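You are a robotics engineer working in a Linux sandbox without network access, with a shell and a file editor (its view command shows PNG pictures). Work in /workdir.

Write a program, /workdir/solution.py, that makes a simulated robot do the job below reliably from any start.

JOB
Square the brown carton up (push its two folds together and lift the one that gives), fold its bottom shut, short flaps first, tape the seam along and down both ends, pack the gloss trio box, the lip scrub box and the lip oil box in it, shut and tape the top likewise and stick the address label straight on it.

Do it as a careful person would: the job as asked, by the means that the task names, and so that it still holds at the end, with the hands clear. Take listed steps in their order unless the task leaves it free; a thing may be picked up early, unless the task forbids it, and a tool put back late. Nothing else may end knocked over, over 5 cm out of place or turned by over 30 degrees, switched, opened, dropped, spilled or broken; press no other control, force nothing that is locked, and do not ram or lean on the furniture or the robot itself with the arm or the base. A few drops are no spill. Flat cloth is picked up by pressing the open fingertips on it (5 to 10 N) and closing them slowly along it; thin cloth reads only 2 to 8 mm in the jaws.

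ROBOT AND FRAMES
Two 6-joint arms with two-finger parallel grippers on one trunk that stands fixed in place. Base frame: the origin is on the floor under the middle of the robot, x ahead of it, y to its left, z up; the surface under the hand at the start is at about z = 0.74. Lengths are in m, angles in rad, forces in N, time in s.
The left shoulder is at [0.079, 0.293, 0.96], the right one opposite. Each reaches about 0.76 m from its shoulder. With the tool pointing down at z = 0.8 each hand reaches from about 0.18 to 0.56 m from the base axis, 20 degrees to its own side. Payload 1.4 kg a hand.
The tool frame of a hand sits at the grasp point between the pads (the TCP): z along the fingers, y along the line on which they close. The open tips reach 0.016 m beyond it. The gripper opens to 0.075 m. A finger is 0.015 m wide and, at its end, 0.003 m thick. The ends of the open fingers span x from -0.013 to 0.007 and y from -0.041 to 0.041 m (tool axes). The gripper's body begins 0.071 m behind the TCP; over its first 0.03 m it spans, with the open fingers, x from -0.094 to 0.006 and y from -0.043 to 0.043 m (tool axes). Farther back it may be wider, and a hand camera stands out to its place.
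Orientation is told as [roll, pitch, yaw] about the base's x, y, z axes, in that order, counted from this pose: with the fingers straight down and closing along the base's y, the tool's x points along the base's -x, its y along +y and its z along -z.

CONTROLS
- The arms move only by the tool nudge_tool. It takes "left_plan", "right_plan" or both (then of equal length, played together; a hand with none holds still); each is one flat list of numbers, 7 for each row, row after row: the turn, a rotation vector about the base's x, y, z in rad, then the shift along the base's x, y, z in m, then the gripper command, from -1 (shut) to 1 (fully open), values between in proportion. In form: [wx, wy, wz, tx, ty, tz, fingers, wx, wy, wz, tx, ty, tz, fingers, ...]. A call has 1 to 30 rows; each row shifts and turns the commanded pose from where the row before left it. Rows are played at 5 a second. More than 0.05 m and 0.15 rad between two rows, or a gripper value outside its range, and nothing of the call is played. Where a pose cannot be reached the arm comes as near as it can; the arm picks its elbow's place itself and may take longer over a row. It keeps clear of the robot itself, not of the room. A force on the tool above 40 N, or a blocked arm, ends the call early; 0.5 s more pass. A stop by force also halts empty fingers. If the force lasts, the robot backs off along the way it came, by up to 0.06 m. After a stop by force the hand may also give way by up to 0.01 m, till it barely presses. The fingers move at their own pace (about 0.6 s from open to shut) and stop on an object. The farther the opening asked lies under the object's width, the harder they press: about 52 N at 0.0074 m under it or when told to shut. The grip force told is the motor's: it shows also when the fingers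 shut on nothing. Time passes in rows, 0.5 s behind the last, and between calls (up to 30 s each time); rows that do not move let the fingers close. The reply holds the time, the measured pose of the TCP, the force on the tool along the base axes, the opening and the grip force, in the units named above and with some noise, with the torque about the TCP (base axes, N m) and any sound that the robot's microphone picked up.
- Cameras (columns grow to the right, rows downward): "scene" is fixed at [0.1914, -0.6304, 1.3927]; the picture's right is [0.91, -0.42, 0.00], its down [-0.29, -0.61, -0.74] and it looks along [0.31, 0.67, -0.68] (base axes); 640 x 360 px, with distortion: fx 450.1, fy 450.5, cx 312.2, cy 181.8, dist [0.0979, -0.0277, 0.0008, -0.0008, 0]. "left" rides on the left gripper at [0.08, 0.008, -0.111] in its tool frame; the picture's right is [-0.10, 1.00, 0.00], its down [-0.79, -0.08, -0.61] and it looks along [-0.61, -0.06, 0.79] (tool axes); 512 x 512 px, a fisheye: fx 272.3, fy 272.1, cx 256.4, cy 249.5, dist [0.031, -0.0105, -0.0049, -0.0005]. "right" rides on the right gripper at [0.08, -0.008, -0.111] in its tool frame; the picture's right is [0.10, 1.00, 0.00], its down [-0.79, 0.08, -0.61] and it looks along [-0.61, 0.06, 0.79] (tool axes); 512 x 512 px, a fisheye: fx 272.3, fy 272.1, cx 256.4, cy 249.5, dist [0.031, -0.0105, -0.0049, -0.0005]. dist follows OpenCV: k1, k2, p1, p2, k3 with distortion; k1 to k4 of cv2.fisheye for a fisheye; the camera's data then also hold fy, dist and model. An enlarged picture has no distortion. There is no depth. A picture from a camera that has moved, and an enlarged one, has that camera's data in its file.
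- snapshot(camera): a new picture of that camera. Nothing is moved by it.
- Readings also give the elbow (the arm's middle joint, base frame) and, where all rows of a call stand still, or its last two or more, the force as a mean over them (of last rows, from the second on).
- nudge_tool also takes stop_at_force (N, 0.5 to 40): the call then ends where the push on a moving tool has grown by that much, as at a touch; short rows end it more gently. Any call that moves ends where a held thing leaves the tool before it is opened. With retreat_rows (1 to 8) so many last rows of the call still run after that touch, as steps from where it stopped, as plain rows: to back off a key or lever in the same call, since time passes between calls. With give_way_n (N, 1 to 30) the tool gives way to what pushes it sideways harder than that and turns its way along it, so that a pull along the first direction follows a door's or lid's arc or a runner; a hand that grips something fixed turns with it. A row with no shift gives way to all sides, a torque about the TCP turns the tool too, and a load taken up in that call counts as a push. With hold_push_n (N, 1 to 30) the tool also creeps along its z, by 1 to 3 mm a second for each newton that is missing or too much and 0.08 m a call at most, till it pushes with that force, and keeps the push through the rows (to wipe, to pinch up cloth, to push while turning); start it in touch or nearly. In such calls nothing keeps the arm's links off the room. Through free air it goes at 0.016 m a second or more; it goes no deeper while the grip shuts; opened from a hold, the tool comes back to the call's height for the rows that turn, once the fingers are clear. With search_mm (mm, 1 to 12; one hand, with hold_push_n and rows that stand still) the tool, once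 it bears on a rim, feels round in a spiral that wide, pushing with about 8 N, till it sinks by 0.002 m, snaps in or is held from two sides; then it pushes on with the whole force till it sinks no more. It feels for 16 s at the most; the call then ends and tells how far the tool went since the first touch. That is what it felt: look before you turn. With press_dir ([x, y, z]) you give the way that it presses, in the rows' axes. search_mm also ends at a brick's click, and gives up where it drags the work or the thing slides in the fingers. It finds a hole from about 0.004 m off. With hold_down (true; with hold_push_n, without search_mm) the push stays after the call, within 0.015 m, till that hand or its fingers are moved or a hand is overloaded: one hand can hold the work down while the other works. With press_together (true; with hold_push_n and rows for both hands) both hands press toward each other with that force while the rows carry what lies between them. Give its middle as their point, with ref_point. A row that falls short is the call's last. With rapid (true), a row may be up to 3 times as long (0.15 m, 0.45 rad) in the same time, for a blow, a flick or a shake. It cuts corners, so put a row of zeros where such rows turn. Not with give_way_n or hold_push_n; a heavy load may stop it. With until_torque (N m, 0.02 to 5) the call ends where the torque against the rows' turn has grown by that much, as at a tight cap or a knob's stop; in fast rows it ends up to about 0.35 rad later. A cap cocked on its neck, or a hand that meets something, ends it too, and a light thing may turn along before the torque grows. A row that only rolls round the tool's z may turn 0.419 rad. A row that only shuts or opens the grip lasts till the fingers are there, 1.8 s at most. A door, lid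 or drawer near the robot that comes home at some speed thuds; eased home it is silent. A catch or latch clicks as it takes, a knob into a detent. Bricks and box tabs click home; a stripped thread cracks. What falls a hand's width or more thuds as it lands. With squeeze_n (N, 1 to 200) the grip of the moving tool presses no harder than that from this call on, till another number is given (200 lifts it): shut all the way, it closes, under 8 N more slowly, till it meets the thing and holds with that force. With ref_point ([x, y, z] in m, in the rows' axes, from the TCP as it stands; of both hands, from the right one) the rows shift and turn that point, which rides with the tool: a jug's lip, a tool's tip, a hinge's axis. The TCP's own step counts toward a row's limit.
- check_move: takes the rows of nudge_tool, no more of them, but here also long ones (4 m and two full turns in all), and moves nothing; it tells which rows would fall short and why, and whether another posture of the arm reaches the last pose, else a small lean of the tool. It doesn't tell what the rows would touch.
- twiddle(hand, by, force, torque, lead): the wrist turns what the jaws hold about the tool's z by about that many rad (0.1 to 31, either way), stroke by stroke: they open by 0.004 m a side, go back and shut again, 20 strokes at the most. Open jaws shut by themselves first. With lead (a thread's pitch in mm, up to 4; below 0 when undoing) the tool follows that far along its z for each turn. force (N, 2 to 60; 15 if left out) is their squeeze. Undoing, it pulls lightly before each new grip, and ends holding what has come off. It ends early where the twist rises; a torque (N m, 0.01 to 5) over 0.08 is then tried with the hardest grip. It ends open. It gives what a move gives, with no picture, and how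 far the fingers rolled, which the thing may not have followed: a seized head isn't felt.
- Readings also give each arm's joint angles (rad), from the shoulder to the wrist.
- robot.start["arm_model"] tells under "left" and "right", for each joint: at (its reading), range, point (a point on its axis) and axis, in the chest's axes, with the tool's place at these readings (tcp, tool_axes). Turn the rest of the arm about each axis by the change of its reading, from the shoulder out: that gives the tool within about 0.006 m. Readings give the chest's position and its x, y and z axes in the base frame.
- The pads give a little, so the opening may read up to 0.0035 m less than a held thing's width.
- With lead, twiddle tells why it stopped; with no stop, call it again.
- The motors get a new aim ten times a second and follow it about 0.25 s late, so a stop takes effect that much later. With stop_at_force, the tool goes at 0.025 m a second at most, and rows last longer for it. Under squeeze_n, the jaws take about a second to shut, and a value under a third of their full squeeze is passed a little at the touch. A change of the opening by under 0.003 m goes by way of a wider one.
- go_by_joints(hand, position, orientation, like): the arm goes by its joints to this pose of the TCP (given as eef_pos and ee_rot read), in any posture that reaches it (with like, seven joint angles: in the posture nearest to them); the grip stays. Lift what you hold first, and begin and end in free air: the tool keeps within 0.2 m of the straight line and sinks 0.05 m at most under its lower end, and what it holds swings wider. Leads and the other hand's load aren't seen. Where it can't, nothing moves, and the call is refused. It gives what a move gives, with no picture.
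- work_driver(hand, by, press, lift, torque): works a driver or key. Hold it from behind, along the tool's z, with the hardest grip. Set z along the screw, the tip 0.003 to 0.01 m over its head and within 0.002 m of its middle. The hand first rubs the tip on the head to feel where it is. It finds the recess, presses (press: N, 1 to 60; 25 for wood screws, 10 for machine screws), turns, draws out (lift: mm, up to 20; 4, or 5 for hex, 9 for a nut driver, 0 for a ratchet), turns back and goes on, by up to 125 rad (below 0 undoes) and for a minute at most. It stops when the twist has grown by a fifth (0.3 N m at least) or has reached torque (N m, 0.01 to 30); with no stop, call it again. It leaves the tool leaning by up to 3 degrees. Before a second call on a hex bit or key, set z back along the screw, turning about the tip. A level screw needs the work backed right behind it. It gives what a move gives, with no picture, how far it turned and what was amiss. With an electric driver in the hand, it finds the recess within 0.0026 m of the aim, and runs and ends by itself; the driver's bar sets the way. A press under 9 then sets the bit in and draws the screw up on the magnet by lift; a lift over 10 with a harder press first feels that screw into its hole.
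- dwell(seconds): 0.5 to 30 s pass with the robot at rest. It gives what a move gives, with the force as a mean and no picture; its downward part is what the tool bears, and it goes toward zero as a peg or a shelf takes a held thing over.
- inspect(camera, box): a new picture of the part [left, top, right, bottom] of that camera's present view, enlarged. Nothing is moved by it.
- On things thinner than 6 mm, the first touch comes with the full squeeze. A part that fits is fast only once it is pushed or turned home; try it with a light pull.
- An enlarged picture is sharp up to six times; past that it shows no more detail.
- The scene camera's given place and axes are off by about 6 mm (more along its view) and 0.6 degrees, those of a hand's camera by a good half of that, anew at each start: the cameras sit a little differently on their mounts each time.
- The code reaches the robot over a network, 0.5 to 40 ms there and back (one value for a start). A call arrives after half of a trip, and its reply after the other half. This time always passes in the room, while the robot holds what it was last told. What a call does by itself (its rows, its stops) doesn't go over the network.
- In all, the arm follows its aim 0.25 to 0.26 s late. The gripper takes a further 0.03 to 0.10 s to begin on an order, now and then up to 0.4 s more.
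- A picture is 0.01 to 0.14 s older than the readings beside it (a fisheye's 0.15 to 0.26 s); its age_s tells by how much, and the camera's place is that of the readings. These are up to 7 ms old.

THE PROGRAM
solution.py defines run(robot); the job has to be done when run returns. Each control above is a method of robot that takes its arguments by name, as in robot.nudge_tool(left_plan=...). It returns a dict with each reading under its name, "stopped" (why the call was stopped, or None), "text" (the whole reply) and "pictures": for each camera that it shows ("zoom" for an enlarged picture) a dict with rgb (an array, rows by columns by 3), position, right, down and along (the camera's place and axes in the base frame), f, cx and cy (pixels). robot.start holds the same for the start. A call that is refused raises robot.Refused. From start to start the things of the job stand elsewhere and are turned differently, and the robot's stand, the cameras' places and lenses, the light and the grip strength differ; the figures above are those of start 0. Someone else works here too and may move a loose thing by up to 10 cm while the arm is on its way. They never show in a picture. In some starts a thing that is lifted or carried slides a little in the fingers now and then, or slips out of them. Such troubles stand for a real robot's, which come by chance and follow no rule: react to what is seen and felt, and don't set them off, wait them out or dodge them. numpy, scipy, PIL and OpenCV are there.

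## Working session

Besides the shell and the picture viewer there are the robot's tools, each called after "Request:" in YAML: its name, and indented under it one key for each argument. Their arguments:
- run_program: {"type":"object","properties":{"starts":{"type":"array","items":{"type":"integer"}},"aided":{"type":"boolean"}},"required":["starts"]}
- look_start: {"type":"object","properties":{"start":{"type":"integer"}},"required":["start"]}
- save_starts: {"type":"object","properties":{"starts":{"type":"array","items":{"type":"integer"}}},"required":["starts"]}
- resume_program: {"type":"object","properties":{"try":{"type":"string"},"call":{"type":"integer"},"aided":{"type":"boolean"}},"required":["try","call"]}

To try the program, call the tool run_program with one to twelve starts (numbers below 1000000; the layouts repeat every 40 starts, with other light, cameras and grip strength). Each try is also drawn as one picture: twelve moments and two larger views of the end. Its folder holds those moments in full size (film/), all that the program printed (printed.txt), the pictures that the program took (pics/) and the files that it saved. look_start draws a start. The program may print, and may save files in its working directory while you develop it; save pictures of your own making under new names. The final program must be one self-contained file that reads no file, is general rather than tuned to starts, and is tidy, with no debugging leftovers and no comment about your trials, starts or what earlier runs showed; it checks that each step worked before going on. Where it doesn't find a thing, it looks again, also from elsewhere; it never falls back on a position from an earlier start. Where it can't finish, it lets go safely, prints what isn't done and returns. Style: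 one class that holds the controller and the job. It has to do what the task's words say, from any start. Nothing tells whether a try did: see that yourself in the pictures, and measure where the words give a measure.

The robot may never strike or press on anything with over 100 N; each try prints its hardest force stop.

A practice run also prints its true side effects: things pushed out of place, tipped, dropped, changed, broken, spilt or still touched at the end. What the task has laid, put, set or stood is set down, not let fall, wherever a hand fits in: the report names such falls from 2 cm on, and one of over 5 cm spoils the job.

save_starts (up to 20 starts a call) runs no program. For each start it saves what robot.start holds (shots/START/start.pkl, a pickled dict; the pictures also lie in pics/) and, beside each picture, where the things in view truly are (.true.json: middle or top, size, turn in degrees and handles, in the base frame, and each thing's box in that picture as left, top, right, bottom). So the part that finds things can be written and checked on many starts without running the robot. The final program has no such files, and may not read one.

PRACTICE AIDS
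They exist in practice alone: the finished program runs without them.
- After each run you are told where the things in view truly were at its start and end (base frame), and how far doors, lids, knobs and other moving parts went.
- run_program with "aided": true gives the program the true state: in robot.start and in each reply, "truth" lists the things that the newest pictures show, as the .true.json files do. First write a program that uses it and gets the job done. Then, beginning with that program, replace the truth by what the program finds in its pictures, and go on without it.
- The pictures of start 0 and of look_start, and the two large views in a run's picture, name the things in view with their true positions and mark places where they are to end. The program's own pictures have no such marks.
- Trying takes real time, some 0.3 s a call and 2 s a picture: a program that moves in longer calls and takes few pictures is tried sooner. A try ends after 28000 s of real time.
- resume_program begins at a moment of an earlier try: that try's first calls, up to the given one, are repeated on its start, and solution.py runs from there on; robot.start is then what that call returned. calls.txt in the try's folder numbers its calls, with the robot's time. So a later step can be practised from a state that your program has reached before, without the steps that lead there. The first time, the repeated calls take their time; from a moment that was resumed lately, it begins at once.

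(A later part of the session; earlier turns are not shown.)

View /workdir/v/m.png

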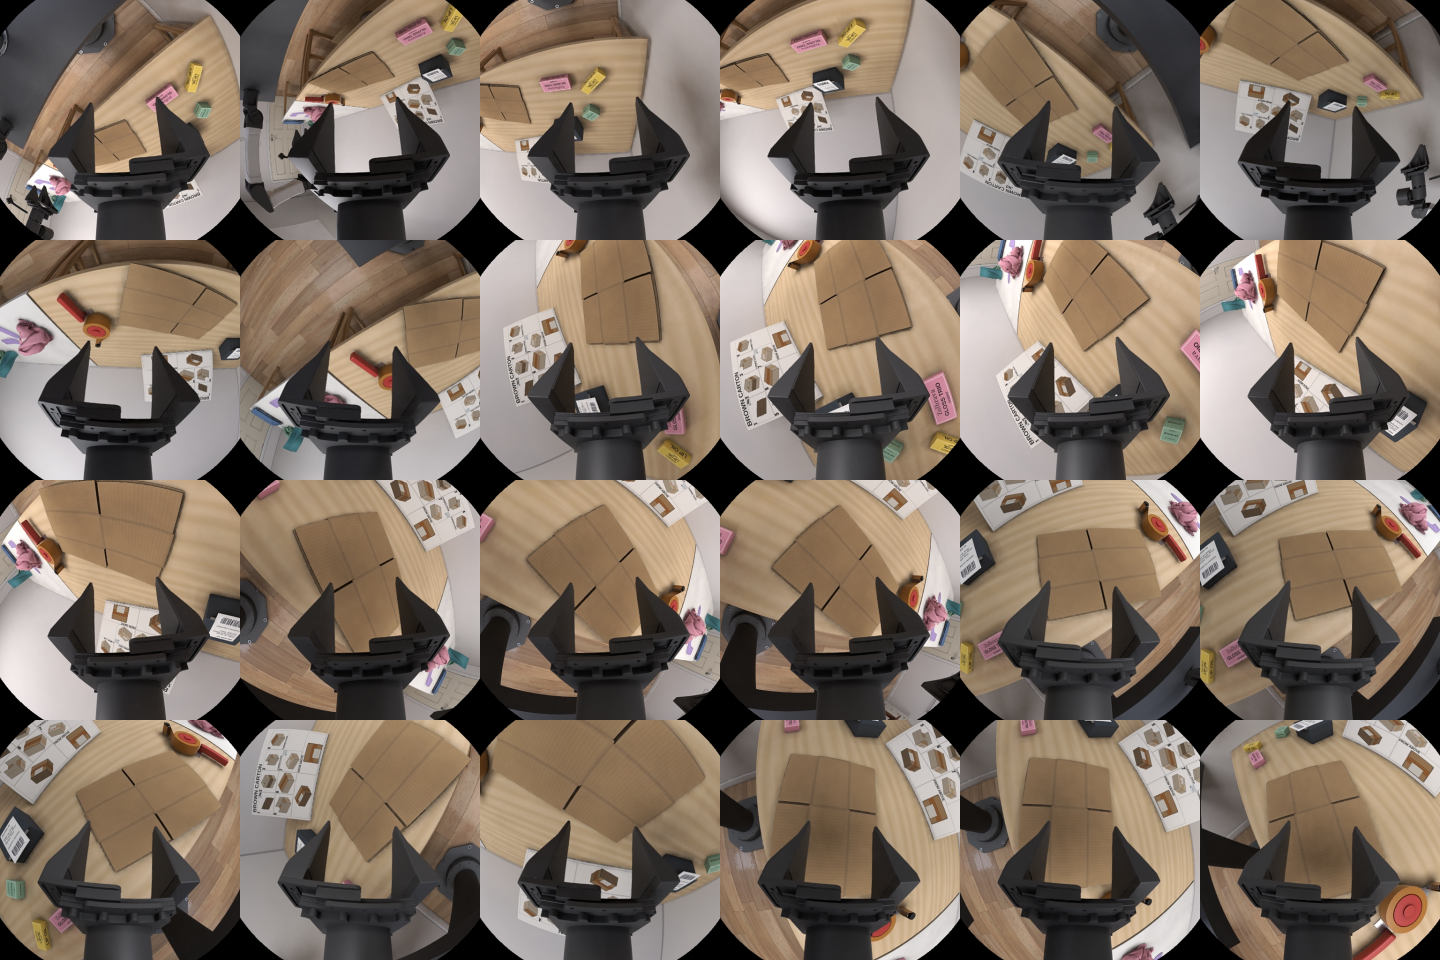

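```bash
cd /workdir && cat src/ba_vision.py; cat nv.py sh.py | cut -c1-220
```

```text
# ---------------------------------------------------------------- seeing

Camera = namedtuple('Camera', 'p R lens')
# A hand camera's picture (logarithmic colours, nan where the robot hides the scene) and its arm's joint readings.
View = namedtuple('View', 'hand q mount image')
# Points along edges, the stretch that each stands for, the way to the edge's bright side, and its kind.
Edges = namedtuple('Edges', 'points steps sides kinds')
# Fitted parameters and cameras, the information on both, and for each view how much edge each point lies on.
Fit = namedtuple('Fit', 'x cameras information support')
STEP, LINE, ANY = range(3)
GAZE = frame_zx(vec(-.3, 0, 1), EX)
WOBBLE = np.repeat([.002, .35 * DEG], 3)
ERROR_SPREADS = np.r_[vec(1, 1, 1, 2.5, 2, 2.5) * DEG, .003, .003, .004, [.35 * DEG] * 3, .009, .007, .004, [.7 * DEG] * 3]
# Brightness, red over green and green over blue against the table's wood, and the spread of brightness and hue.
COLOURS = {'wood': (0, 0, 0, .4, .04), 'card': (-.35, .07, .07, .4, .04), 'tape': (-.32, .23, .32, .6, .11),
           'pink': (-.15, .23, -.34, .5, .11), 'green': (-.17, -.33, -.08, .5, .1), 'yellow': (-.15, 0, .42, .5, .12),
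           'red': (-.46, .72, -.13, .6, .2), 'white': (.2, -.13, -.22, .35, .07), 'black': (-.9, -.15, -.26, .6, .12)}


def project(camera, points):
    fx, fy, cx, cy, *dist = camera.lens
    x, y, z = np.moveaxis((points - camera.p) @ camera.R, -1, 0)
    r = np.hypot(x, y) + 1e-12
    angle = np.arctan2(r, z)
    scale = angle * np.polyval([*dist[::-1], 1], np.minimum(angle ** 2, 1.5)) / r
    return np.stack([cx + fx * x * scale, cy + fy * y * scale], -1)


def wobbled(camera, x):
    return camera._replace(p=camera.p + camera.R @ x[:3], R=camera.R @ turn(x[3:]))


def carried(mount, p, R):
    return mount._replace(p=p + R @ mount.p, R=R @ mount.R)


def arm_of(hand, error):
    return Arm(ARMS[hand].root + error[12:15], turn(error[15:]))


def camera_of(view, error):
    """The camera of a view, given the errors of the joints' zeros, of the camera's mount and of the arm's mount."""
    return wobbled(carried(view.mount, *forward(arm_of(view.hand, error), view.q + error[:6])[:2]), error[6:12])


def colours(image, pixels):
    flat = pixels.reshape(len(pixels), -1, 2).astype(np.float32)
    found = cv2.remap(image, flat[..., 0], flat[..., 1], cv2.INTER_LINEAR, borderValue=(np.nan,) * 3)
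    return found.reshape(*pixels.shape[:-1], 3)


def tints(values):
    return values @ np.array([[1 / 3, 1, 0], [1 / 3, -1, 1], [1 / 3, 0, -1]], np.float32)


def likeness(tint, colour):
    *mean, light, hue = COLOURS[colour]
    miss = (tint - mean) / (light, hue, hue)
    return np.exp(-dot(miss, miss) / 2)


def gaze_at(target, direction, distance, up):
    """The waypoint from which a hand's camera has the target in the clear part of its picture."""
    R = frame_zx(direction, up) @ GAZE.T
    return Way(target - unit(direction) * distance - R @ LENS, R, 1)


def blind_spots(mount, grip, size):
    """The pixels that show the hand itself or lie outside the lens."""
    finger = np.array([[.008, -.002, .019], [-.008, -.002, .019], [.008, .006, .019], [.008, -.002, -.07],
                       [-.055, -.002, -.04], [.008, .012, -.03], [.01, .03, -.06], [-.05, .03, -.06]])
    finger = finger + EY * .01875 * (grip + 1)
    body = np.array([[x, y, z] for x in (-.09, .01) for y in (-.048, .048) for z in (-.062, -.09, -.2)])
    rows, columns = np.indices(size)
    mask = (np.hypot(columns - mount.lens[2], rows - mount.lens[3]) > 290).astype(np.uint8)
    for part in (finger, finger * vec(1, -1, 1), body):
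        between = np.linspace(part[:, None], part[None], 5).reshape(-1, 3)
        cv2.fillConvexPoly(mask, cv2.convexHull(project(mount, between).astype(np.int32)), 1)
    return mask


def hidden(eye, points, solids):
    """Whether a box stands between the eye and each point."""
    rays, found = points - eye, np.zeros(points.shape[:-1], bool)
    for box in solids:
        start, way, half = (eye - box.c) @ box.R, rays @ box.R + 1e-12, box.half - .0006
        near, far = (-np.sign(way) * half - start) / way, (np.sign(way) * half - start) / way
        enter, leave = reduce(np.maximum, near.T).T, reduce(np.minimum, far.T).T
        found |= (enter < np.minimum(leave, 1)) & (leave > 0)
    return found


def square_grid(reach, cell):
    steps = np.arange(-reach, reach + 1) * cell
    return np.stack(np.meshgrid(steps, steps, 0, indexing='ij'), -1)[:, :, 0]


def best_match(charts, cell, marks, yaws, allowed):
    """Score, cell and yaw at which the marks, coloured rectangles, stand out best in their charts."""
    best = (-9, 0, 0)
    for yaw in yaws:
        score = allowed - 1.
        for chart, (_, middle, half, framed) in zip(charts, marks):
            around = square_grid(int((length(np.abs(middle[:2]) + half) * 1.1 + .02) / cell), cell) @ yawed(yaw) - middle
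            gap = np.maximum(np.abs(around[..., 0]) - half[0], np.abs(around[..., 1]) - half[1])
            inside, band = gap < 0, (gap > 0) & (gap < .012 + .1 * min(half))
            weights = (inside / inside.sum() - framed * band / band.sum()) / len(marks)
            score = score + cv2.filter2D(chart, -1, weights.astype(np.float32), borderType=cv2.BORDER_CONSTANT)
        best = max(best, (score.max(), score.argmax(), yaw))
    return best


def edge(a, b, side=EZ, kind=ANY, gap=.012):
    count = max(int(length(b - a) / gap + .5 + 1e-6), 1)
    same = np.ones((count, 1))
    return Edges(a + (b - a) * (np.arange(count)[:, None] + .5) / count, same * (b - a) / count, same * side,
                 np.full(count, kind))


def circle(centre, radius, count):
    out = heading(np.linspace(0, 360, count, endpoint=False)[:, None])
    return Edges(centre + out * radius, np.cross(EZ, out) * radius * 4 / count, out, np.full(count, ANY))


def joined(edges):
    return Edges(*map(np.concatenate, zip(*edges)))


def placed(edges, c, R):
    return Edges(c + edges.points @ R.T, edges.steps @ R.T, edges.sides @ R.T, edges.kinds)


def moved(box, c, R):
    return Box(c + R @ box.c, R @ box.R, box.half)


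@cache
def block_edges(half, gap):
    axes = np.diag(half)
    return joined([edge(a * axes[i - 1] + b * axes[i - 2] - axes[i], a * axes[i - 1] + b * axes[i - 2] + axes[i], gap=gap)
                   for i in range(3) if half[i] > .004 for a in (-1, 1) for b in (-1, 1)])


def edges_of(boxes, gap=.012):
    return joined([placed(block_edges(tuple(box.half), gap), box.c, box.R) for box in boxes])


def trace(camera, edges):
    """Where the edges' points lie in the picture, their stretch, and the direction to their bright side."""
    pixels = project(camera, edges.points)
    along = project(camera, edges.points + edges.steps) - pixels
    across = unit(along[:, ::-1] * vec(1, -1))
    flip = dot(project(camera, edges.points + edges.sides * .002) - pixels, across) < 0
    return pixels, along, np.where(flip[:, None], -across, across)


def edge_profiles(image, pixels, along, across, kinds, reach):
    """How much edge there is beside each point, every half pixel, and whether the point is in the picture."""
    offsets = np.arange(-reach - 4, reach + 4.1, .5)[:, None, None]
    spread = np.linspace(-.4, .4, 5)[:, None]
    values = colours(image, pixels[:, None, None] + across[:, None, None] * offsets + along[:, None, None] * spread).mean(2)
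    slope = gaussian_filter1d(values, 1.6, 1, order=1, truncate=3) * 4
    valley = gaussian_filter1d(values.mean(2), 2.2, 1, order=2, truncate=3) * 24
    strength = np.choose(kinds[:, None], [slope.mean(2), valley, length(slope) * .7])
    strength = np.maximum(np.nan_to_num(strength[:, 8:-8]), 0)
    return strength / (strength + .1), np.isfinite(values[:, len(offsets) // 2, 0])


def climb(J, x, profiles, blur, rng):
    """The change of the parameters x, in units of their spread, that puts most edge under the points."""
    middle, rows, best = profiles.shape[1] // 2, np.arange(len(profiles)), np.zeros(len(x))
    covariance = np.linalg.inv(J.T @ J / len(J) / (3 * blur) ** 2 + np.eye(len(x)))
    for b in np.geomspace(blur, max(blur / 4, .5), 6):
        soft = gaussian_filter1d(maximum_filter1d(profiles, int(b * 2) * 2 + 1, 1), b * 1.4, 1)
        soft[:, [0, -1]] = 0
        tries = best + rng.normal(size=(1000, len(x))) @ np.linalg.cholesky(covariance).T
        score = soft[rows, np.clip(np.rint(tries @ J.T * 2).astype(int) + middle, 0, 2 * middle)].mean(1)
        elite = tries[np.argsort(.002 * ((x + tries) ** 2).sum(1) - score)[:40]]
        best = elite[:12].mean(0)
        covariance = (elite - best).T @ (elite - best) / 30 + np.eye(len(x)) * 1e-6
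    return best


def snuggle(J, x, profiles):
    """The change of x that puts the points on the nearest edges, its information, and how much edge they have."""
    offsets, rows = (np.arange(profiles.shape[1]) - profiles.shape[1] // 2) / 2, np.arange(len(profiles))
    peak = (profiles * np.exp(-offsets ** 2 / 18))[:, 1:-1].argmax(1) + 1
    before, top, after = (profiles[rows, peak + k] for k in (-1, 0, 1))
    miss = offsets[peak] + .25 * np.clip((after - before) / (2 * top - before - after + 1e-6), -1, 1)
    change = np.zeros(len(x))
    for _ in range(6):
        weight = top / (1 + ((miss - J @ change) / .8) ** 2)
        information = J.T @ (J * weight[:, None])
        change = np.linalg.solve(information + np.eye(len(x)), J.T @ (weight * miss) - x)
    return change, information, weight


def cut_out(image, wood, names):
    """The picture with an even bright ground in place of all that has none of these colours."""
    tint = tints(cv2.blur(image, (3, 3))) - wood
    mask = np.clip(3 * sum(likeness(tint, name) for name in names) - .6, 0, 1).astype(np.float32)
    mask = cv2.morphologyEx(np.nan_to_num(mask), cv2.MORPH_CLOSE, np.ones((7, 7)))[..., None]
    return mask * image + (1 - mask) * np.float32(wood[0] + .2)


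def fit_edges(images, cameras, model, spreads, reach, rng, wobble):
    """Fits model(x, eye), which gives edges and the solids that may hide them, and the cameras to the pictures.

    Each picture comes whole, for the fine fit, and cut out, for the search.
    """
    count, scale = len(spreads), np.r_[spreads, np.tile(wobble, len(cameras))]

    def scene(x, i):
        x = x * scale
        return wobbled(cameras[i], x[count + 6 * i:][:6]), *model(x[:count], cameras[i].p)

    x = np.zeros(len(scale))
    for reach, blur in ((reach, reach / 8), (12, 1.8), (4, 0), (3, 0)):
        parts = []
        for i, image in enumerate(images):
            camera, edges, solids = scene(x, i)
            pixels, along, across = trace(camera, edges)
            profiles, seen = edge_profiles(image[blur > 0], pixels, along, across, edges.kinds, reach)
            J = np.zeros((len(pixels), len(x)))
            for k in [*range(count), *range(count + 6 * i, count + 6 * i + 6)]:
                nudged = scene(x + np.eye(len(x))[k] * .01, i)
                J[:, k] = dot(project(nudged[0], nudged[1].points) - pixels, across) * 100
            parts.append((J, profiles, seen & ~hidden(camera.p, edges.points, solids)))
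        J, profiles, seen = map(np.concatenate, zip(*parts))
        J, profiles, support = J[seen], profiles[seen], np.full(len(seen), np.nan)
        if len(J) < 10:
            return Fit(x[:count], cameras, None, np.zeros(1))
        if blur:
            x = x + climb(J, x, profiles, blur, rng)
        else:
            change, information, support[seen] = snuggle(J, x, profiles)
            x = x + change
    return Fit((x * scale)[:count], [scene(x, i)[0] for i in range(len(cameras))],
               information / np.outer(scale, scale), support)
"""dev helpers on the new sources"""
import sys,os,glob,pickle,json,re
SRC=''.join(open('/workdir/src/'+f).read() for f in sorted(os.listdir('/workdir/src')) if f[0] in 'abcdez' and f.endswith('.py'))
exec(compile(SRC,'ALL','exec'))
from mont import mont
from fake import Fake
START=pickle.load(open('/workdir/shots/0/start.pkl','rb'))
def load(f,cls=None):
    """-> packer in the state of that picture, the view, the saved dict"""
    f=f[:-4] if f.endswith(('.png','.pkl')) else f
    d=unplain(pickle.load(open(f+'.pkl','rb'))); d['rgb']=cv2.imread(f+'.png')[:,:,::-1].copy(); im=np.log(d['rgb'].astype(np.float32)+8)
    im[np.unpackbits(d['blind']).reshape(512,512)>0]=np.nan; s=(cls or Dev)(Fake(START)); s.__dict__.update(d['state']); d['name']=f
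    return s,d['view']._replace(image=im),d
def pic(run,n): return glob.glob(f'/workdir/runs/{run}/{n:03d}_?.png')[0]
def dots(im,cam,P,col=(0,255,0),k=1,r=.8):
    for q in project(cam,P): cv2.circle(im,tuple(np.round(((q+.5)*k-.5)*16).astype(int)),int(r*16),col,-1,cv2.LINE_AA,4)
"""helpers to draw fits"""
from nv import *
def crop(im,cam,P,size=300,pad=30,k=None):
    q=project(cam,P); c=(q.min(0)+q.max(0))/2; r=max((q.max(0)-q.min(0)).max()/2+pad,30); k=size/(2*r)
    M=np.array([[k,0,-(c[0]-r)*k],[0,k,-(c[1]-r)*k]]); out=cv2.warpAffine(im,M,(size,size),flags=cv2.INTER_CUBIC)
    def draw(P,col,cam=cam,rad=1.):
        for p in project(cam,P): cv2.circle(out,tuple(np.round((M[:,:2]@p+M[:,2])*16).astype(int)),int(rad*16),col,-1,cv2.LINE_AA,4)
    return out,draw
def seen_edges(name,box,cam):
    e,sol=THINGS[name].shape((cam.p-box.c)@box.R); e=placed(e,box.c,box.R)
    return e.points[~hidden(cam.p,e.points,[moved(x,box.c,box.R) for x in sol])]
def carton_edges(c,cam):
    B=list(panels(c).values()); e=edges_of(B,.008); return e.points[~hidden(cam.p,e.points,B)]
def text(im,t): cv2.putText(im,t,(3,13),0,.42,(255,255,255),3); cv2.putText(im,t,(3,13),0,.42,(0,0,0),1)
```

```bash
cd /workdir; wc -l src/*.py; cat b.sh; cat ed.py
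```

```text
   225 src/a_base.py
   241 src/ba_vision.py
   190 src/bb_things.py
   265 src/c_move.py
   299 src/d_see.py
   709 src/e_job.py
   167 src/z_dev.py
  2096 total
#!/bin/sh
# ./b.sh final | ./b.sh LAST [RUN STEP]
cd /workdir
cat src/a_base.py src/ba_vision.py src/bb_things.py src/c_move.py src/d_see.py src/e_job.py > solution.py
[ "$1" = final ] && exit
cat src/z_dev.py >> solution.py
echo "LAST = ${1:-99}" >> solution.py
if [ -n "$2" ]; then echo "RESUME = ('$2', $3)" >> solution.py; grep "^STEP $3 " runs/$2/log.txt; else echo "RESUME = None" >> solution.py; fi
python3 -m py_compile solution.py
def sub(f, a, b, n=1):
    f='/workdir/src/'+{'a':'a_base','v':'ba_vision','t':'bb_things','m':'c_move','s':'d_see','j':'e_job','z':'z_dev'}[f]+'.py'
    s=open(f).read(); assert s.count(a)>=1, (f,a); assert n==0 or s.count(a)==1, ('many',f,a); open(f,'w').write(s.replace(a,b))
def cut(f, a, b, new):
    """replace from the start of a up to (not including) b"""
    f='/workdir/src/'+{'a':'a_base','v':'ba_vision','t':'bb_things','m':'c_move','s':'d_see','j':'e_job','z':'z_dev'}[f]+'.py'
    s=open(f).read(); assert s.count(a)==1,(a,s.count(a)); i=s.index(a); k=s.index(b,i+1); open(f,'w').write(s[:i]+new+s[k:])
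```

```bash
cd /workdir; cat src/a_base.py
```

```text
"""Squares up a flat carton, shuts and tapes its bottom, packs three boxes, shuts and tapes its top and labels it.

Lengths are in m. Angles are in degrees, except joint angles and rotation vectors, which are in rad.
"""
import re
from collections import namedtuple
from contextlib import suppress
from functools import cache, partial, reduce
from itertools import product

import cv2
import numpy as np
from scipy.ndimage import gaussian_filter1d, maximum_filter1d
from scipy.spatial.transform import Rotation

EX, EY, EZ = np.eye(3)
DEG = np.pi / 180
HANDS = ('left', 'right')
OTHER = {'left': 'right', 'right': 'left'}
TABLE = .74


class Trouble(Exception):
    """A step did not go as it should."""


# ---------------------------------------------------------------- geometry

Box = namedtuple('Box', 'c R half')


def vec(*values):
    return np.array(values, float)


def dot(a, b):
    return np.einsum('...i,...i', a, b)


def length(v):
    return np.sqrt(dot(v, v))


def unit(v):
    return v / (length(v)[..., None] + 1e-12)


def cos(angle):
    return np.cos(angle * DEG)


def sin(angle):
    return np.sin(angle * DEG)


def mix(a, b, angle):
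    """The direction a, turned by the angle toward the direction b, which is square to it."""
    return a * cos(angle) + b * sin(angle)


def heading(angle):
    return mix(EX, EY, angle)


def yaw_of(v):
    return np.arctan2(v[1], v[0]) / DEG


def wrap(angle, period=360):
    return (angle + period / 2) % period - period / 2


def turn(rotation_vector):
    return cv2.Rodrigues(np.asarray(rotation_vector, float))[0]


def turn_of(R):
    return Rotation.from_matrix(R).as_rotvec()


def yawed(angle):
    return turn(EZ * angle * DEG)


def frame_zx(z, x):
    z = unit(z)
    x = unit(x - z * (x @ z))
    return np.c_[x, np.cross(z, x), z]


def frame_zy(z, y):
    return frame_zx(z, np.cross(y, z))


def at_height(p, z):
    return vec(p[0], p[1], z)


def box_gap(box, points):
    d = np.abs((points - box.c) @ box.R) - box.half
    return length(np.maximum(d, 0)) + np.minimum(reduce(np.maximum, d.T).T, 0)


def corners(box):
    return box.c + (box.half * list(product((-1, 1), repeat=3))) @ box.R.T


def ball_gap(a, b):
    return (length(a[0][..., :, None, :] - b[0][..., None, :, :]) - a[1][:, None] - b[1]).min((-1, -2))


# ---------------------------------------------------------------- the arms

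# Where an arm's first joint lies, and the axes of its mount.
Arm = namedtuple('Arm', 'root R')
ARMS = {'left': Arm(vec(.06, .3, .96), np.eye(3)), 'right': Arm(vec(.06, -.3, .96), np.eye(3))}
SHOULDER, UPPER_ARM, FOREARM, WRIST, HAND, HAND_OFFSET, ELBOW_BEND = .02, .264, .2523, .0739, .1664, .044, 13.76 * DEG
LIMITS = np.array([[-140, 140], [-88, 118], [14, 175], [-88, 88], [2, 178], [-118, 118]]) * DEG
STIFFNESS = vec(80, 80, 80, 10, 10, 10)
FRICTION = vec(.42, 1.05, 1, 1.15, .9, .78) * DEG
TIP = vec(0, 0, .016)
LENS = vec(.08, 0, -.111)
FINGER_BALLS = np.array([[0, .002, .011, .005], [-.005, .003, -.003, .008], [-.002, .005, -.02, .008],
                         [-.022, .005, -.022, .009], [-.006, .01, -.042, .012], [-.024, .01, -.042, .012],
                         [-.045, .01, -.045, .012]])
PALM_BALLS = np.array([[x, y, -.072, .018] for x in (-.079, -.044, -.009) for y in (-.028, 0, .028)]
                      + [[-.044, 0, z, .032] for z in (-.11, -.14, -.17)]
                      + [[.035, 0, -.11, .02], [.085, 0, -.12, .024]])
FINGER_ENDS = [0, 1, 2, 3, 7, 8, 9, 10]

# A waypoint: pose of the TCP, grip command, and the force that the tool is to exert at its point `at`.
Way = namedtuple('Way', 'p R grip force at', defaults=(None, None, None, None, TIP))
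# A joint target: angles, the side on which each joint's friction lies, the wrench to exert, grip command.
Target = namedtuple('Target', 'q side wrench grip')
# What a hand holds: its name, where it lay, the grasp in its frame, the balls that cover it in the tool's frame, its weight.
Load = namedtuple('Load', 'name origin grasp balls weight')


def forward(arm, q):
    """Position and axes of the TCP, and a point on and the direction of each joint's axis."""
    q1, q2, q3, q4, q5, q6 = np.moveaxis(np.asarray(q, float), -1, 0)[..., None]
    ahead, left, high = arm.R.T
    out, side = np.cos(q1) * ahead + np.sin(q1) * left, np.cos(q1) * left - np.sin(q1) * ahead

    def lean(angle):
        return np.cos(angle) * high + np.sin(angle) * out

    shoulder = arm.root + SHOULDER * out
    elbow = shoulder + UPPER_ARM * lean(q2)
    wrist = elbow + FOREARM * lean(q2 + q3 - ELBOW_BEND)
    link, up = lean(q2 + q3 + q4), lean(q2 + q3 + q4 - np.pi / 2)
    knuckle = wrist + WRIST * link
    z, across = link * np.sin(q5) + side * np.cos(q5), side * np.sin(q5) - link * np.cos(q5)
    x, y = across * np.sin(q6) - up * np.cos(q6), across * np.cos(q6) + up * np.sin(q6)
    return (knuckle + HAND * z + HAND_OFFSET * x, np.stack([x, y, z], -1),
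            np.stack([arm.root + 0 * out, shoulder, elbow, wrist, knuckle, knuckle], -2),
            np.stack([high + 0 * out, side, side, side, -up, z], -2))


def inverse(arm, p, R):
    """Joint angles for a pose, and their least distance from a limit (below 0: out of reach)."""
    x, y, z = np.moveaxis(arm.R.T @ R, -1, 0)
    knuckle = (p - arm.root) @ arm.R - HAND * z - HAND_OFFSET * x
    q1 = np.arctan2(knuckle[..., 1], knuckle[..., 0])
    c, s = np.cos(q1)[..., None], np.sin(q1)[..., None]
    out, side = c * EX + s * EY, c * EY - s * EX
    link = np.arctan2(-z[..., 2], dot(z, out)) + np.pi / 2
    r, t = dot(knuckle, out) - SHOULDER - WRIST * np.sin(link), knuckle[..., 2] - WRIST * np.cos(link)
    stretch = (r * r + t * t - UPPER_ARM ** 2 - FOREARM ** 2) / (2 * UPPER_ARM * FOREARM)
    bend = np.arccos(np.clip(stretch, -1, 1))
    q2 = np.arctan2(r, t) - np.arctan2(FOREARM * np.sin(bend), UPPER_ARM + FOREARM * np.cos(bend))
    q3 = bend + ELBOW_BEND
    up = np.sin(link)[..., None] * EZ - np.cos(link)[..., None] * out
    q = np.stack([q1, q2, q3, link - q2 - q3, np.arccos(np.clip(dot(z, side), -1, 1)),
                  np.arctan2(dot(y, up), -dot(x, up))], -1)
    return q, np.minimum(q - LIMITS[:, 0], LIMITS[:, 1] - q).min(-1) - np.maximum(stretch - 1, 0)


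def jacobian(arm, q):
    p, _, points, axes = forward(arm, q)
    return np.vstack([np.cross(axes, p - points).T, axes.T])


def arm_balls(arm, q, grip, held=None):
    """Centres and radii of the balls that cover the hand, the arm and what is held."""
    p, R, points, axes = forward(arm, q)
    finger = FINGER_BALLS + vec(0, .01875 * (grip + 1), 0, 0)
    local = np.vstack([finger, finger * vec(1, -1, 1, 1), PALM_BALLS] + ([] if held is None else [held]))
    t = np.linspace(.2, 1, 5)[:, None]
    centres = [p[..., None, :] + local[:, :3] @ np.swapaxes(R, -1, -2), points[..., 4:5, :] - .06 * axes[..., 4:5, :]]
    centres += [points[..., i:i + 1, :] * (1 - t) + points[..., i + 1:i + 2, :] * t for i in (2, 1)]
    return np.concatenate(centres, -2), np.r_[local[:, 3], .04, [.042] * 5, [.05] * 5]


def opening(width):
    """The grip command that opens the jaws this wide."""
    return min(width / .0375 - 1, 1)


def tip(p, R, grip=None, force=None, at=TIP):
    """The waypoint that puts the tool's point `at` at p."""
    return Way(p - R @ at, R, grip, force, at)


def poke(p, R, way, force=None):
    """Shut fingers, with the corner of their tip that leads along `way` at p."""
    return tip(p, R, -1, force, TIP + np.clip(3 * way @ R, -1, 1) * vec(.006, .003, 0))


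def shifted(way, shift):
    return way._replace(p=way.p + shift)


def fan(z, x, spreads=(12, 24), rolls=range(0, 360, 30)):
    """Tool orientations round the direction z, the nearest first."""
    tilts = [0 * EX] + [heading(way) * spread * DEG for spread in spreads for way in range(0, 360, 45)]
    return [frame_zx(z, x) @ turn(tilt) @ yawed(roll) for tilt in tilts for roll in rolls]


def pace(rows, gentle_end):
    """The fractions of a stretch that are done after each row."""
    done = np.cumsum([1] * int(np.ceil(rows - .999)) + [.6, .3, .1] if gentle_end and rows > 1.5
                     else [1] * int(np.ceil(rows - 1e-6)))
    return done / done[-1]
```

```bash
cd /workdir; cat src/c_move.py
```

```text
class Packer:
    """The controller and the job."""

    def __init__(self, robot):
        self.robot, self.reading = robot, robot.start
        self.rng = np.random.default_rng(0)
        self.error = {h: np.zeros(18) for h in HANDS}
        self.arm = dict(ARMS)
        self.wood = {h: np.zeros(3) for h in HANDS}
        self.bias = {h: np.zeros(6) for h in HANDS}
        self.held = {h: None for h in HANDS}
        self.sent = {h: self.read_pose(h) for h in HANDS}
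        self.target, self.mount = {}, {}
        for h in HANDS:
            self.stay(h, opening(self.width(h)))
        self.room = {'table': Box(vec(.6, 0, TABLE - .1), np.eye(3), vec(1, 2, .1)),
                     'trunk': Box(vec(-.025, 0, .86), np.eye(3), vec(.197, .425, .025)),
                     'mast': Box(vec(-.1, 0, 1.3), np.eye(3), vec(.08, .08, .5))}
        self.table_top = self.carton = self.gun_home = self.zone = None
        self.spots, self.heard = {}, ''

    # ------------------------------------------------------------ moving

    def read_pose(self, h):
        R = Rotation.from_euler('xyz', self.reading[h + '_ee_rot']).as_matrix() * vec(-1, 1, -1)
        return np.array(self.reading[h + '_eef_pos']), R

    def joints(self, h):
        return inverse(ARMS[h], *self.read_pose(h))[0] + self.error[h][:6]

    def pose(self, h):
        return Way(*forward(self.arm[h], self.joints(h))[:2])

    def wanted(self, h):
        return Way(*forward(self.arm[h], self.target[h].q)[:2])

    def lag(self, h, at=TIP):
        """How far the tool's point `at` has still to go to where it is wanted."""
        wanted, pose = self.wanted(h), self.pose(h)
        return wanted.p + wanted.R @ at - pose.p - pose.R @ at

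    def width(self, h):
        return self.reading[h + '_grip_width']

    def stay(self, h, grip):
        """Makes the posture in which the arm stands its target."""
        self.target[h] = Target(self.joints(h), np.zeros(6), np.zeros(6), grip)
        self.bias[h] = np.zeros(6)

    def wait(self, seconds):
        self.reading = self.robot.dwell(seconds=seconds)

    def command_for(self, h, target):
        """The pose to send so that the soft joints come to rest at the target and exert its wrench."""
        wrench, held = target.wrench, self.held[h]
        if held:
            wrench = wrench + held.weight * np.r_[EZ, np.cross(forward(self.arm[h], target.q)[1] @ held.balls[:, :3].mean(0), EZ)]
        friction = FRICTION * vec(1, 1 + 1.05 * max(np.sin(target.q[1]), -.3), 1, 1, 1, 1)
        q = (target.q - self.error[h][:6] + self.bias[h] + friction * target.side
             + jacobian(self.arm[h], target.q).T @ wrench / STIFFNESS)
        return forward(ARMS[h], np.clip(q, LIMITS[:, 0] + .005, LIMITS[:, 1] - .005))[:2]

    def trim(self, h, free=(), at=TIP):
        """Makes up for what the joints trail by, but not for a trail of the point `at` along the directions `free`."""
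        target = self.target[h]
        error = target.q - self.joints(h)
        if len(free):
            J = jacobian(self.arm[h], target.q)
            N = np.array(free) @ (J[:3] + np.cross(J[3:].T, self.wanted(h).R @ at).T)
            error = error - (N / STIFFNESS).T @ np.linalg.solve((N / STIFFNESS) @ N.T, N @ error)
        most = vec(4, 4, 4, 12, 12, 12) * DEG
        self.bias[h] = np.clip(self.bias[h] + .7 * error, -most, most)
        self.target[h] = target._replace(side=np.clip(target.side + error / (.4 * DEG), -1, 1))

    def settle(self, *hands):
        """Trims the arms till they stand where they are wanted."""
        for _ in range(4):
            off = [h for h in hands if length(self.lag(h)) > .004]
            for h in off:
                self.trim(h)
            if off:
                self.play([{h: self.target[h] for h in off}] * 2)

    @staticmethod
    def next_target(before, q, wrench, grip):
        return Target(q, np.clip(before.side + (q - before.q) / (.15 * DEG), -1, 1), wrench, grip)

    def play(self, targets):
        """Sends a list of joint targets, one for each moving hand in each row."""
        rows, sent = [], {h: self.sent[h] for h in targets[0]}
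        for target in targets:
            step = {}
            for h in sent:
                p, R = self.command_for(h, target[h])
                step[h] = np.r_[turn_of(R @ sent[h][1].T), p - sent[h][0]]
            n = int(max(max(length(x[:3]) / .149, length(x[3:]) / .0495) for x in step.values())) + 1
            for _ in range(n):
                sent = {h: (sent[h][0] + x[3:] / n, turn(x[:3] / n) @ sent[h][1]) for h, x in step.items()}
                rows.append(({h: [*map(float, x / n), float(target[h].grip)] for h, x in step.items()}, sent, target))
        for i in range(0, len(rows), 30):
            part = rows[i:i + 30]
            self.reading = self.robot.nudge_tool(**{h + '_plan': [x for row in part for x in row[0][h]] for h in sent})
            self.sent.update(part[-1][1])
            self.target.update(part[-1][2])
            self.heard += ''.join(re.findall('heard: .*', self.reading['text']))
            if self.reading['stopped'] or 'out of reach' in self.reading['text']:
                for h in sent:
                    self.sent[h] = self.read_pose(h)
                    self.stay(h, self.target[h].grip)
                raise Trouble(f"a move was stopped ({self.reading['stopped'] or 'out of reach'})")

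    def move(self, paths, speed=.1, spin=.6, rest=1):
        """Moves the hands together along straight lines through their waypoints."""
        paths = {h: path if isinstance(path, list) else [path] for h, path in paths.items()}
        now, targets, count = {h: self.target[h] for h in paths}, [], max(map(len, paths.values()))
        for i in range(count):
            stretches, rows = {}, 1
            for h, path in paths.items():
                way, (p0, R0) = path[min(i, len(path) - 1)], forward(self.arm[h], now[h].q)[:2]
                p, R = p0 if way.p is None else way.p, R0 if way.R is None else way.R
                force = np.zeros(3) if way.force is None else way.force
                start, rotation = p0 + R0 @ way.at, turn_of(R @ R0.T)
                shift, change = p + R @ way.at - start, np.r_[force, np.cross(R @ way.at, force)] - now[h].wrench
                stretches[h] = way, start, shift, R0, rotation, now[h], change
                rows = max(rows, 5 * length(shift) / speed, 5 * length(rotation) / spin, length(change[:3]) / 4)
            for t in pace(rows, i == count - 1):
                for h, (way, start, shift, R0, rotation, first, change) in stretches.items():
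                    R = turn(rotation * t) @ R0
                    q, margin = inverse(self.arm[h], start + shift * t - R @ way.at, R)
                    if margin < -4 * DEG:
                        raise Trouble(f'the {h} arm cannot reach a place on its way')
                    grip = first.grip if way.grip is None else way.grip
                    now[h] = self.next_target(now[h], q, first.wrench + change * t, grip)
                targets.append(dict(now))
        self.play(targets + targets[-1:] * rest)

    def jaws(self, h, grip):
        self.play([{h: self.target[h]._replace(grip=grip)}] * 5)

    def balls(self, h, q=None, grip=None):
        target = self.target[h]
        return arm_balls(self.arm[h], target.q if q is None else q, target.grip if grip is None else grip,
                         self.held[h] and self.held[h].balls)

    def clearance(self, h, q, grip=None, ignore=(), touching=False):
        """Least distance of the arm in the postures q from the room and the other arm."""
        centres, radii = self.balls(h, q, grip)
        if touching:
            radii[FINGER_ENDS] = -1
        joints, t = forward(self.arm[h], q)[2], np.linspace(0, 1, 5)[:, None]
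        boxes = [box for name, box in self.room.items() if not name.startswith(ignore)]
        gaps = [(box_gap(box, centres) - radii).min(-1) for box in boxes]
        gaps.append(ball_gap((centres[..., :-11, :], radii[:-11]), (joints[..., 1:2, :] * (1 - t) + joints[..., 2:3, :] * t, t[:, 0] * 0 + .052)))
        gaps.append(dot(joints[..., 4, :] - self.arm[h].root, heading(q[..., :1] / DEG)) - .08)
        if 'arm' not in ignore:
            gaps.append(ball_gap((centres, radii), self.balls(OTHER[h])) - .01)
        return np.min(gaps, 0)

    def postures(self, h, paths):
        return inverse(self.arm[h], np.array([[way.p for way in path] for path in paths]),
                       np.array([[way.R for way in path] for path in paths]))

    def rate(self, h, paths, ignore=(), room=.015):
        """For each path: 1 where it keeps well off the joints' limits and the room, below 0 where it does not."""
        q, margin = self.postures(h, paths)
        score = np.minimum(margin.min(1) / (20 * DEG), 1)
        score[np.abs(np.diff(q, axis=1)).max((1, 2), initial=0) > 2.2] = -1
        some = score > 0
        if some.any():
            gap = self.clearance(h, q[some], paths[0][0].grip, ignore, True).min(1)
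            score[some] = np.minimum(score[some], gap / room)
        return score

    def best_of(self, h, options, path_of, ignore=(), room=.015):
        """The best rating of an option's path, earlier options being preferred, and that option."""
        score = self.rate(h, [path_of(option) for option in options], ignore, room) - np.linspace(0, .3, len(options))
        return score.max(), options[score.argmax()]

    def choose(self, h, options, path_of, ignore=(), room=.015):
        score, option = self.best_of(h, options, path_of, ignore, room)
        if score < -.45:
            raise Trouble(f'the {h} hand finds no room for its work')
        return option

    def rate_pair(self, options, path_of, ignore=(), room=.015):
        """The best rating of two paths that the hands follow together, and each hand's option for it."""
        kept, scores, balls = [], [], []
        for h in HANDS:
            paths = [path_of(h, option) for option in options[h]]
            score = self.rate(h, paths, ignore + ('arm',), room) - np.linspace(0, .3, len(paths))
            best = np.argsort(-score)[:30]
            kept.append([options[h][i] for i in best])
            scores.append(score[best])
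            balls.append(self.balls(h, self.postures(h, [paths[i] for i in best])[0], paths[0][0].grip))
        gaps = np.array([ball_gap((centres, balls[0][1]), balls[1]).min(-1) for centres in balls[0][0]])
        worst = np.minimum(np.minimum.outer(*scores), gaps / .025)
        i, j = np.unravel_index(np.argmax(worst + .1 * np.add.outer(*scores)), worst.shape)
        return worst[i, j], {'left': kept[0][i], 'right': kept[1][j]}

    def choose_pair(self, options, path_of, ignore=(), room=.015):
        score, chosen = self.rate_pair(options, path_of, ignore, room)
        if score < -.4:
            raise Trouble('the two hands find no room for their work')
        return chosen

    def route(self, h, goal, grip):
        """The postures by which the arm gets to the goal and keeps off everything."""
        start, t = self.target[h].q, np.linspace(0, 1, 16)[:, None]
        ends = self.clearance(h, np.array([start, goal]), grip)

        def cost(*via):
            legs = list(zip((start, *via), (*via, goal)))
            q = np.concatenate([a + (b - a) * t for a, b in legs])
            p = forward(self.arm[h], q)[0]
            need = np.minimum(ends[0] + .3 * length(p - p[0]), ends[1] + .3 * length(p - p[-1])) - .003
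            lack = (np.minimum(need, .03) - self.clearance(h, q, grip)).max()
            return max(lack, 0), sum(np.abs(b - a).max() for a, b in legs)

        best, best_via = cost(), []
        for i in range(600):
            if best[0] == 0 and (i == 0 or i > 50):
                break
            if len(best_via) and i % 2:
                around, spread = best_via, .3
            else:
                shares = vec(.5) if i % 4 else vec(.1, .9)
                around, spread = start + (goal - start) * shares[:, None] + vec(0, -.15, -.1, 0, 0, 0), 1
            via = around + spread * vec(.3, .35, .35, .35, .3, .15) * self.rng.normal(size=around.shape)
            via = np.clip(via, LIMITS[:, 0] + .25, LIMITS[:, 1] - .25)
            tried = cost(*via)
            if tried < best:
                best, best_via = tried, via
        if best[0] > .015:
            raise Trouble(f'the {h} arm finds no free way')
        return [*best_via, goal]

    def go(self, h, way, spin=.9):
        """Takes the hand through free air to the waypoint."""
        goal, margin = inverse(self.arm[h], way.p, way.R)
        if margin < -2 * DEG:
            raise Trouble(f'the {h} arm cannot reach its place')
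        now, targets = self.target[h], []
        grip = now.grip if way.grip is None or self.held[h] else way.grip
        self.bias[h] = np.zeros(6)
        for q in self.route(h, goal, max(grip, now.grip)):
            q0 = now.q
            rows = max(5 * (np.abs(q - q0) * vec(1, 1, 1, .8, .8, .7)).max() / spin,
                       length(forward(self.arm[h], q)[0] - forward(self.arm[h], q0)[0]) / (.06 * spin), 1)
            for t in pace(rows, q is goal):
                now = self.next_target(now, q0 + (q - q0) * t, np.zeros(6), grip)
                targets.append({h: now})
        self.play(targets + targets[-1:])
        if not self.held[h]:
            self.reconcile(h)

    def reconcile(self, h):
        """Draws the record of the commanded pose, which rows only add to, toward the pose that the free arm bears out."""
        (p, R), (p0, R0) = self.command_for(h, self.target[h]._replace(q=self.joints(h))), self.sent[h]
        self.sent[h] = p0 + .2 * (p - p0), turn(.2 * turn_of(R @ R0.T)) @ R0

    def arrive(self, h, way, spin=.9):
        self.go(h, way, spin)
        self.settle(h)
```

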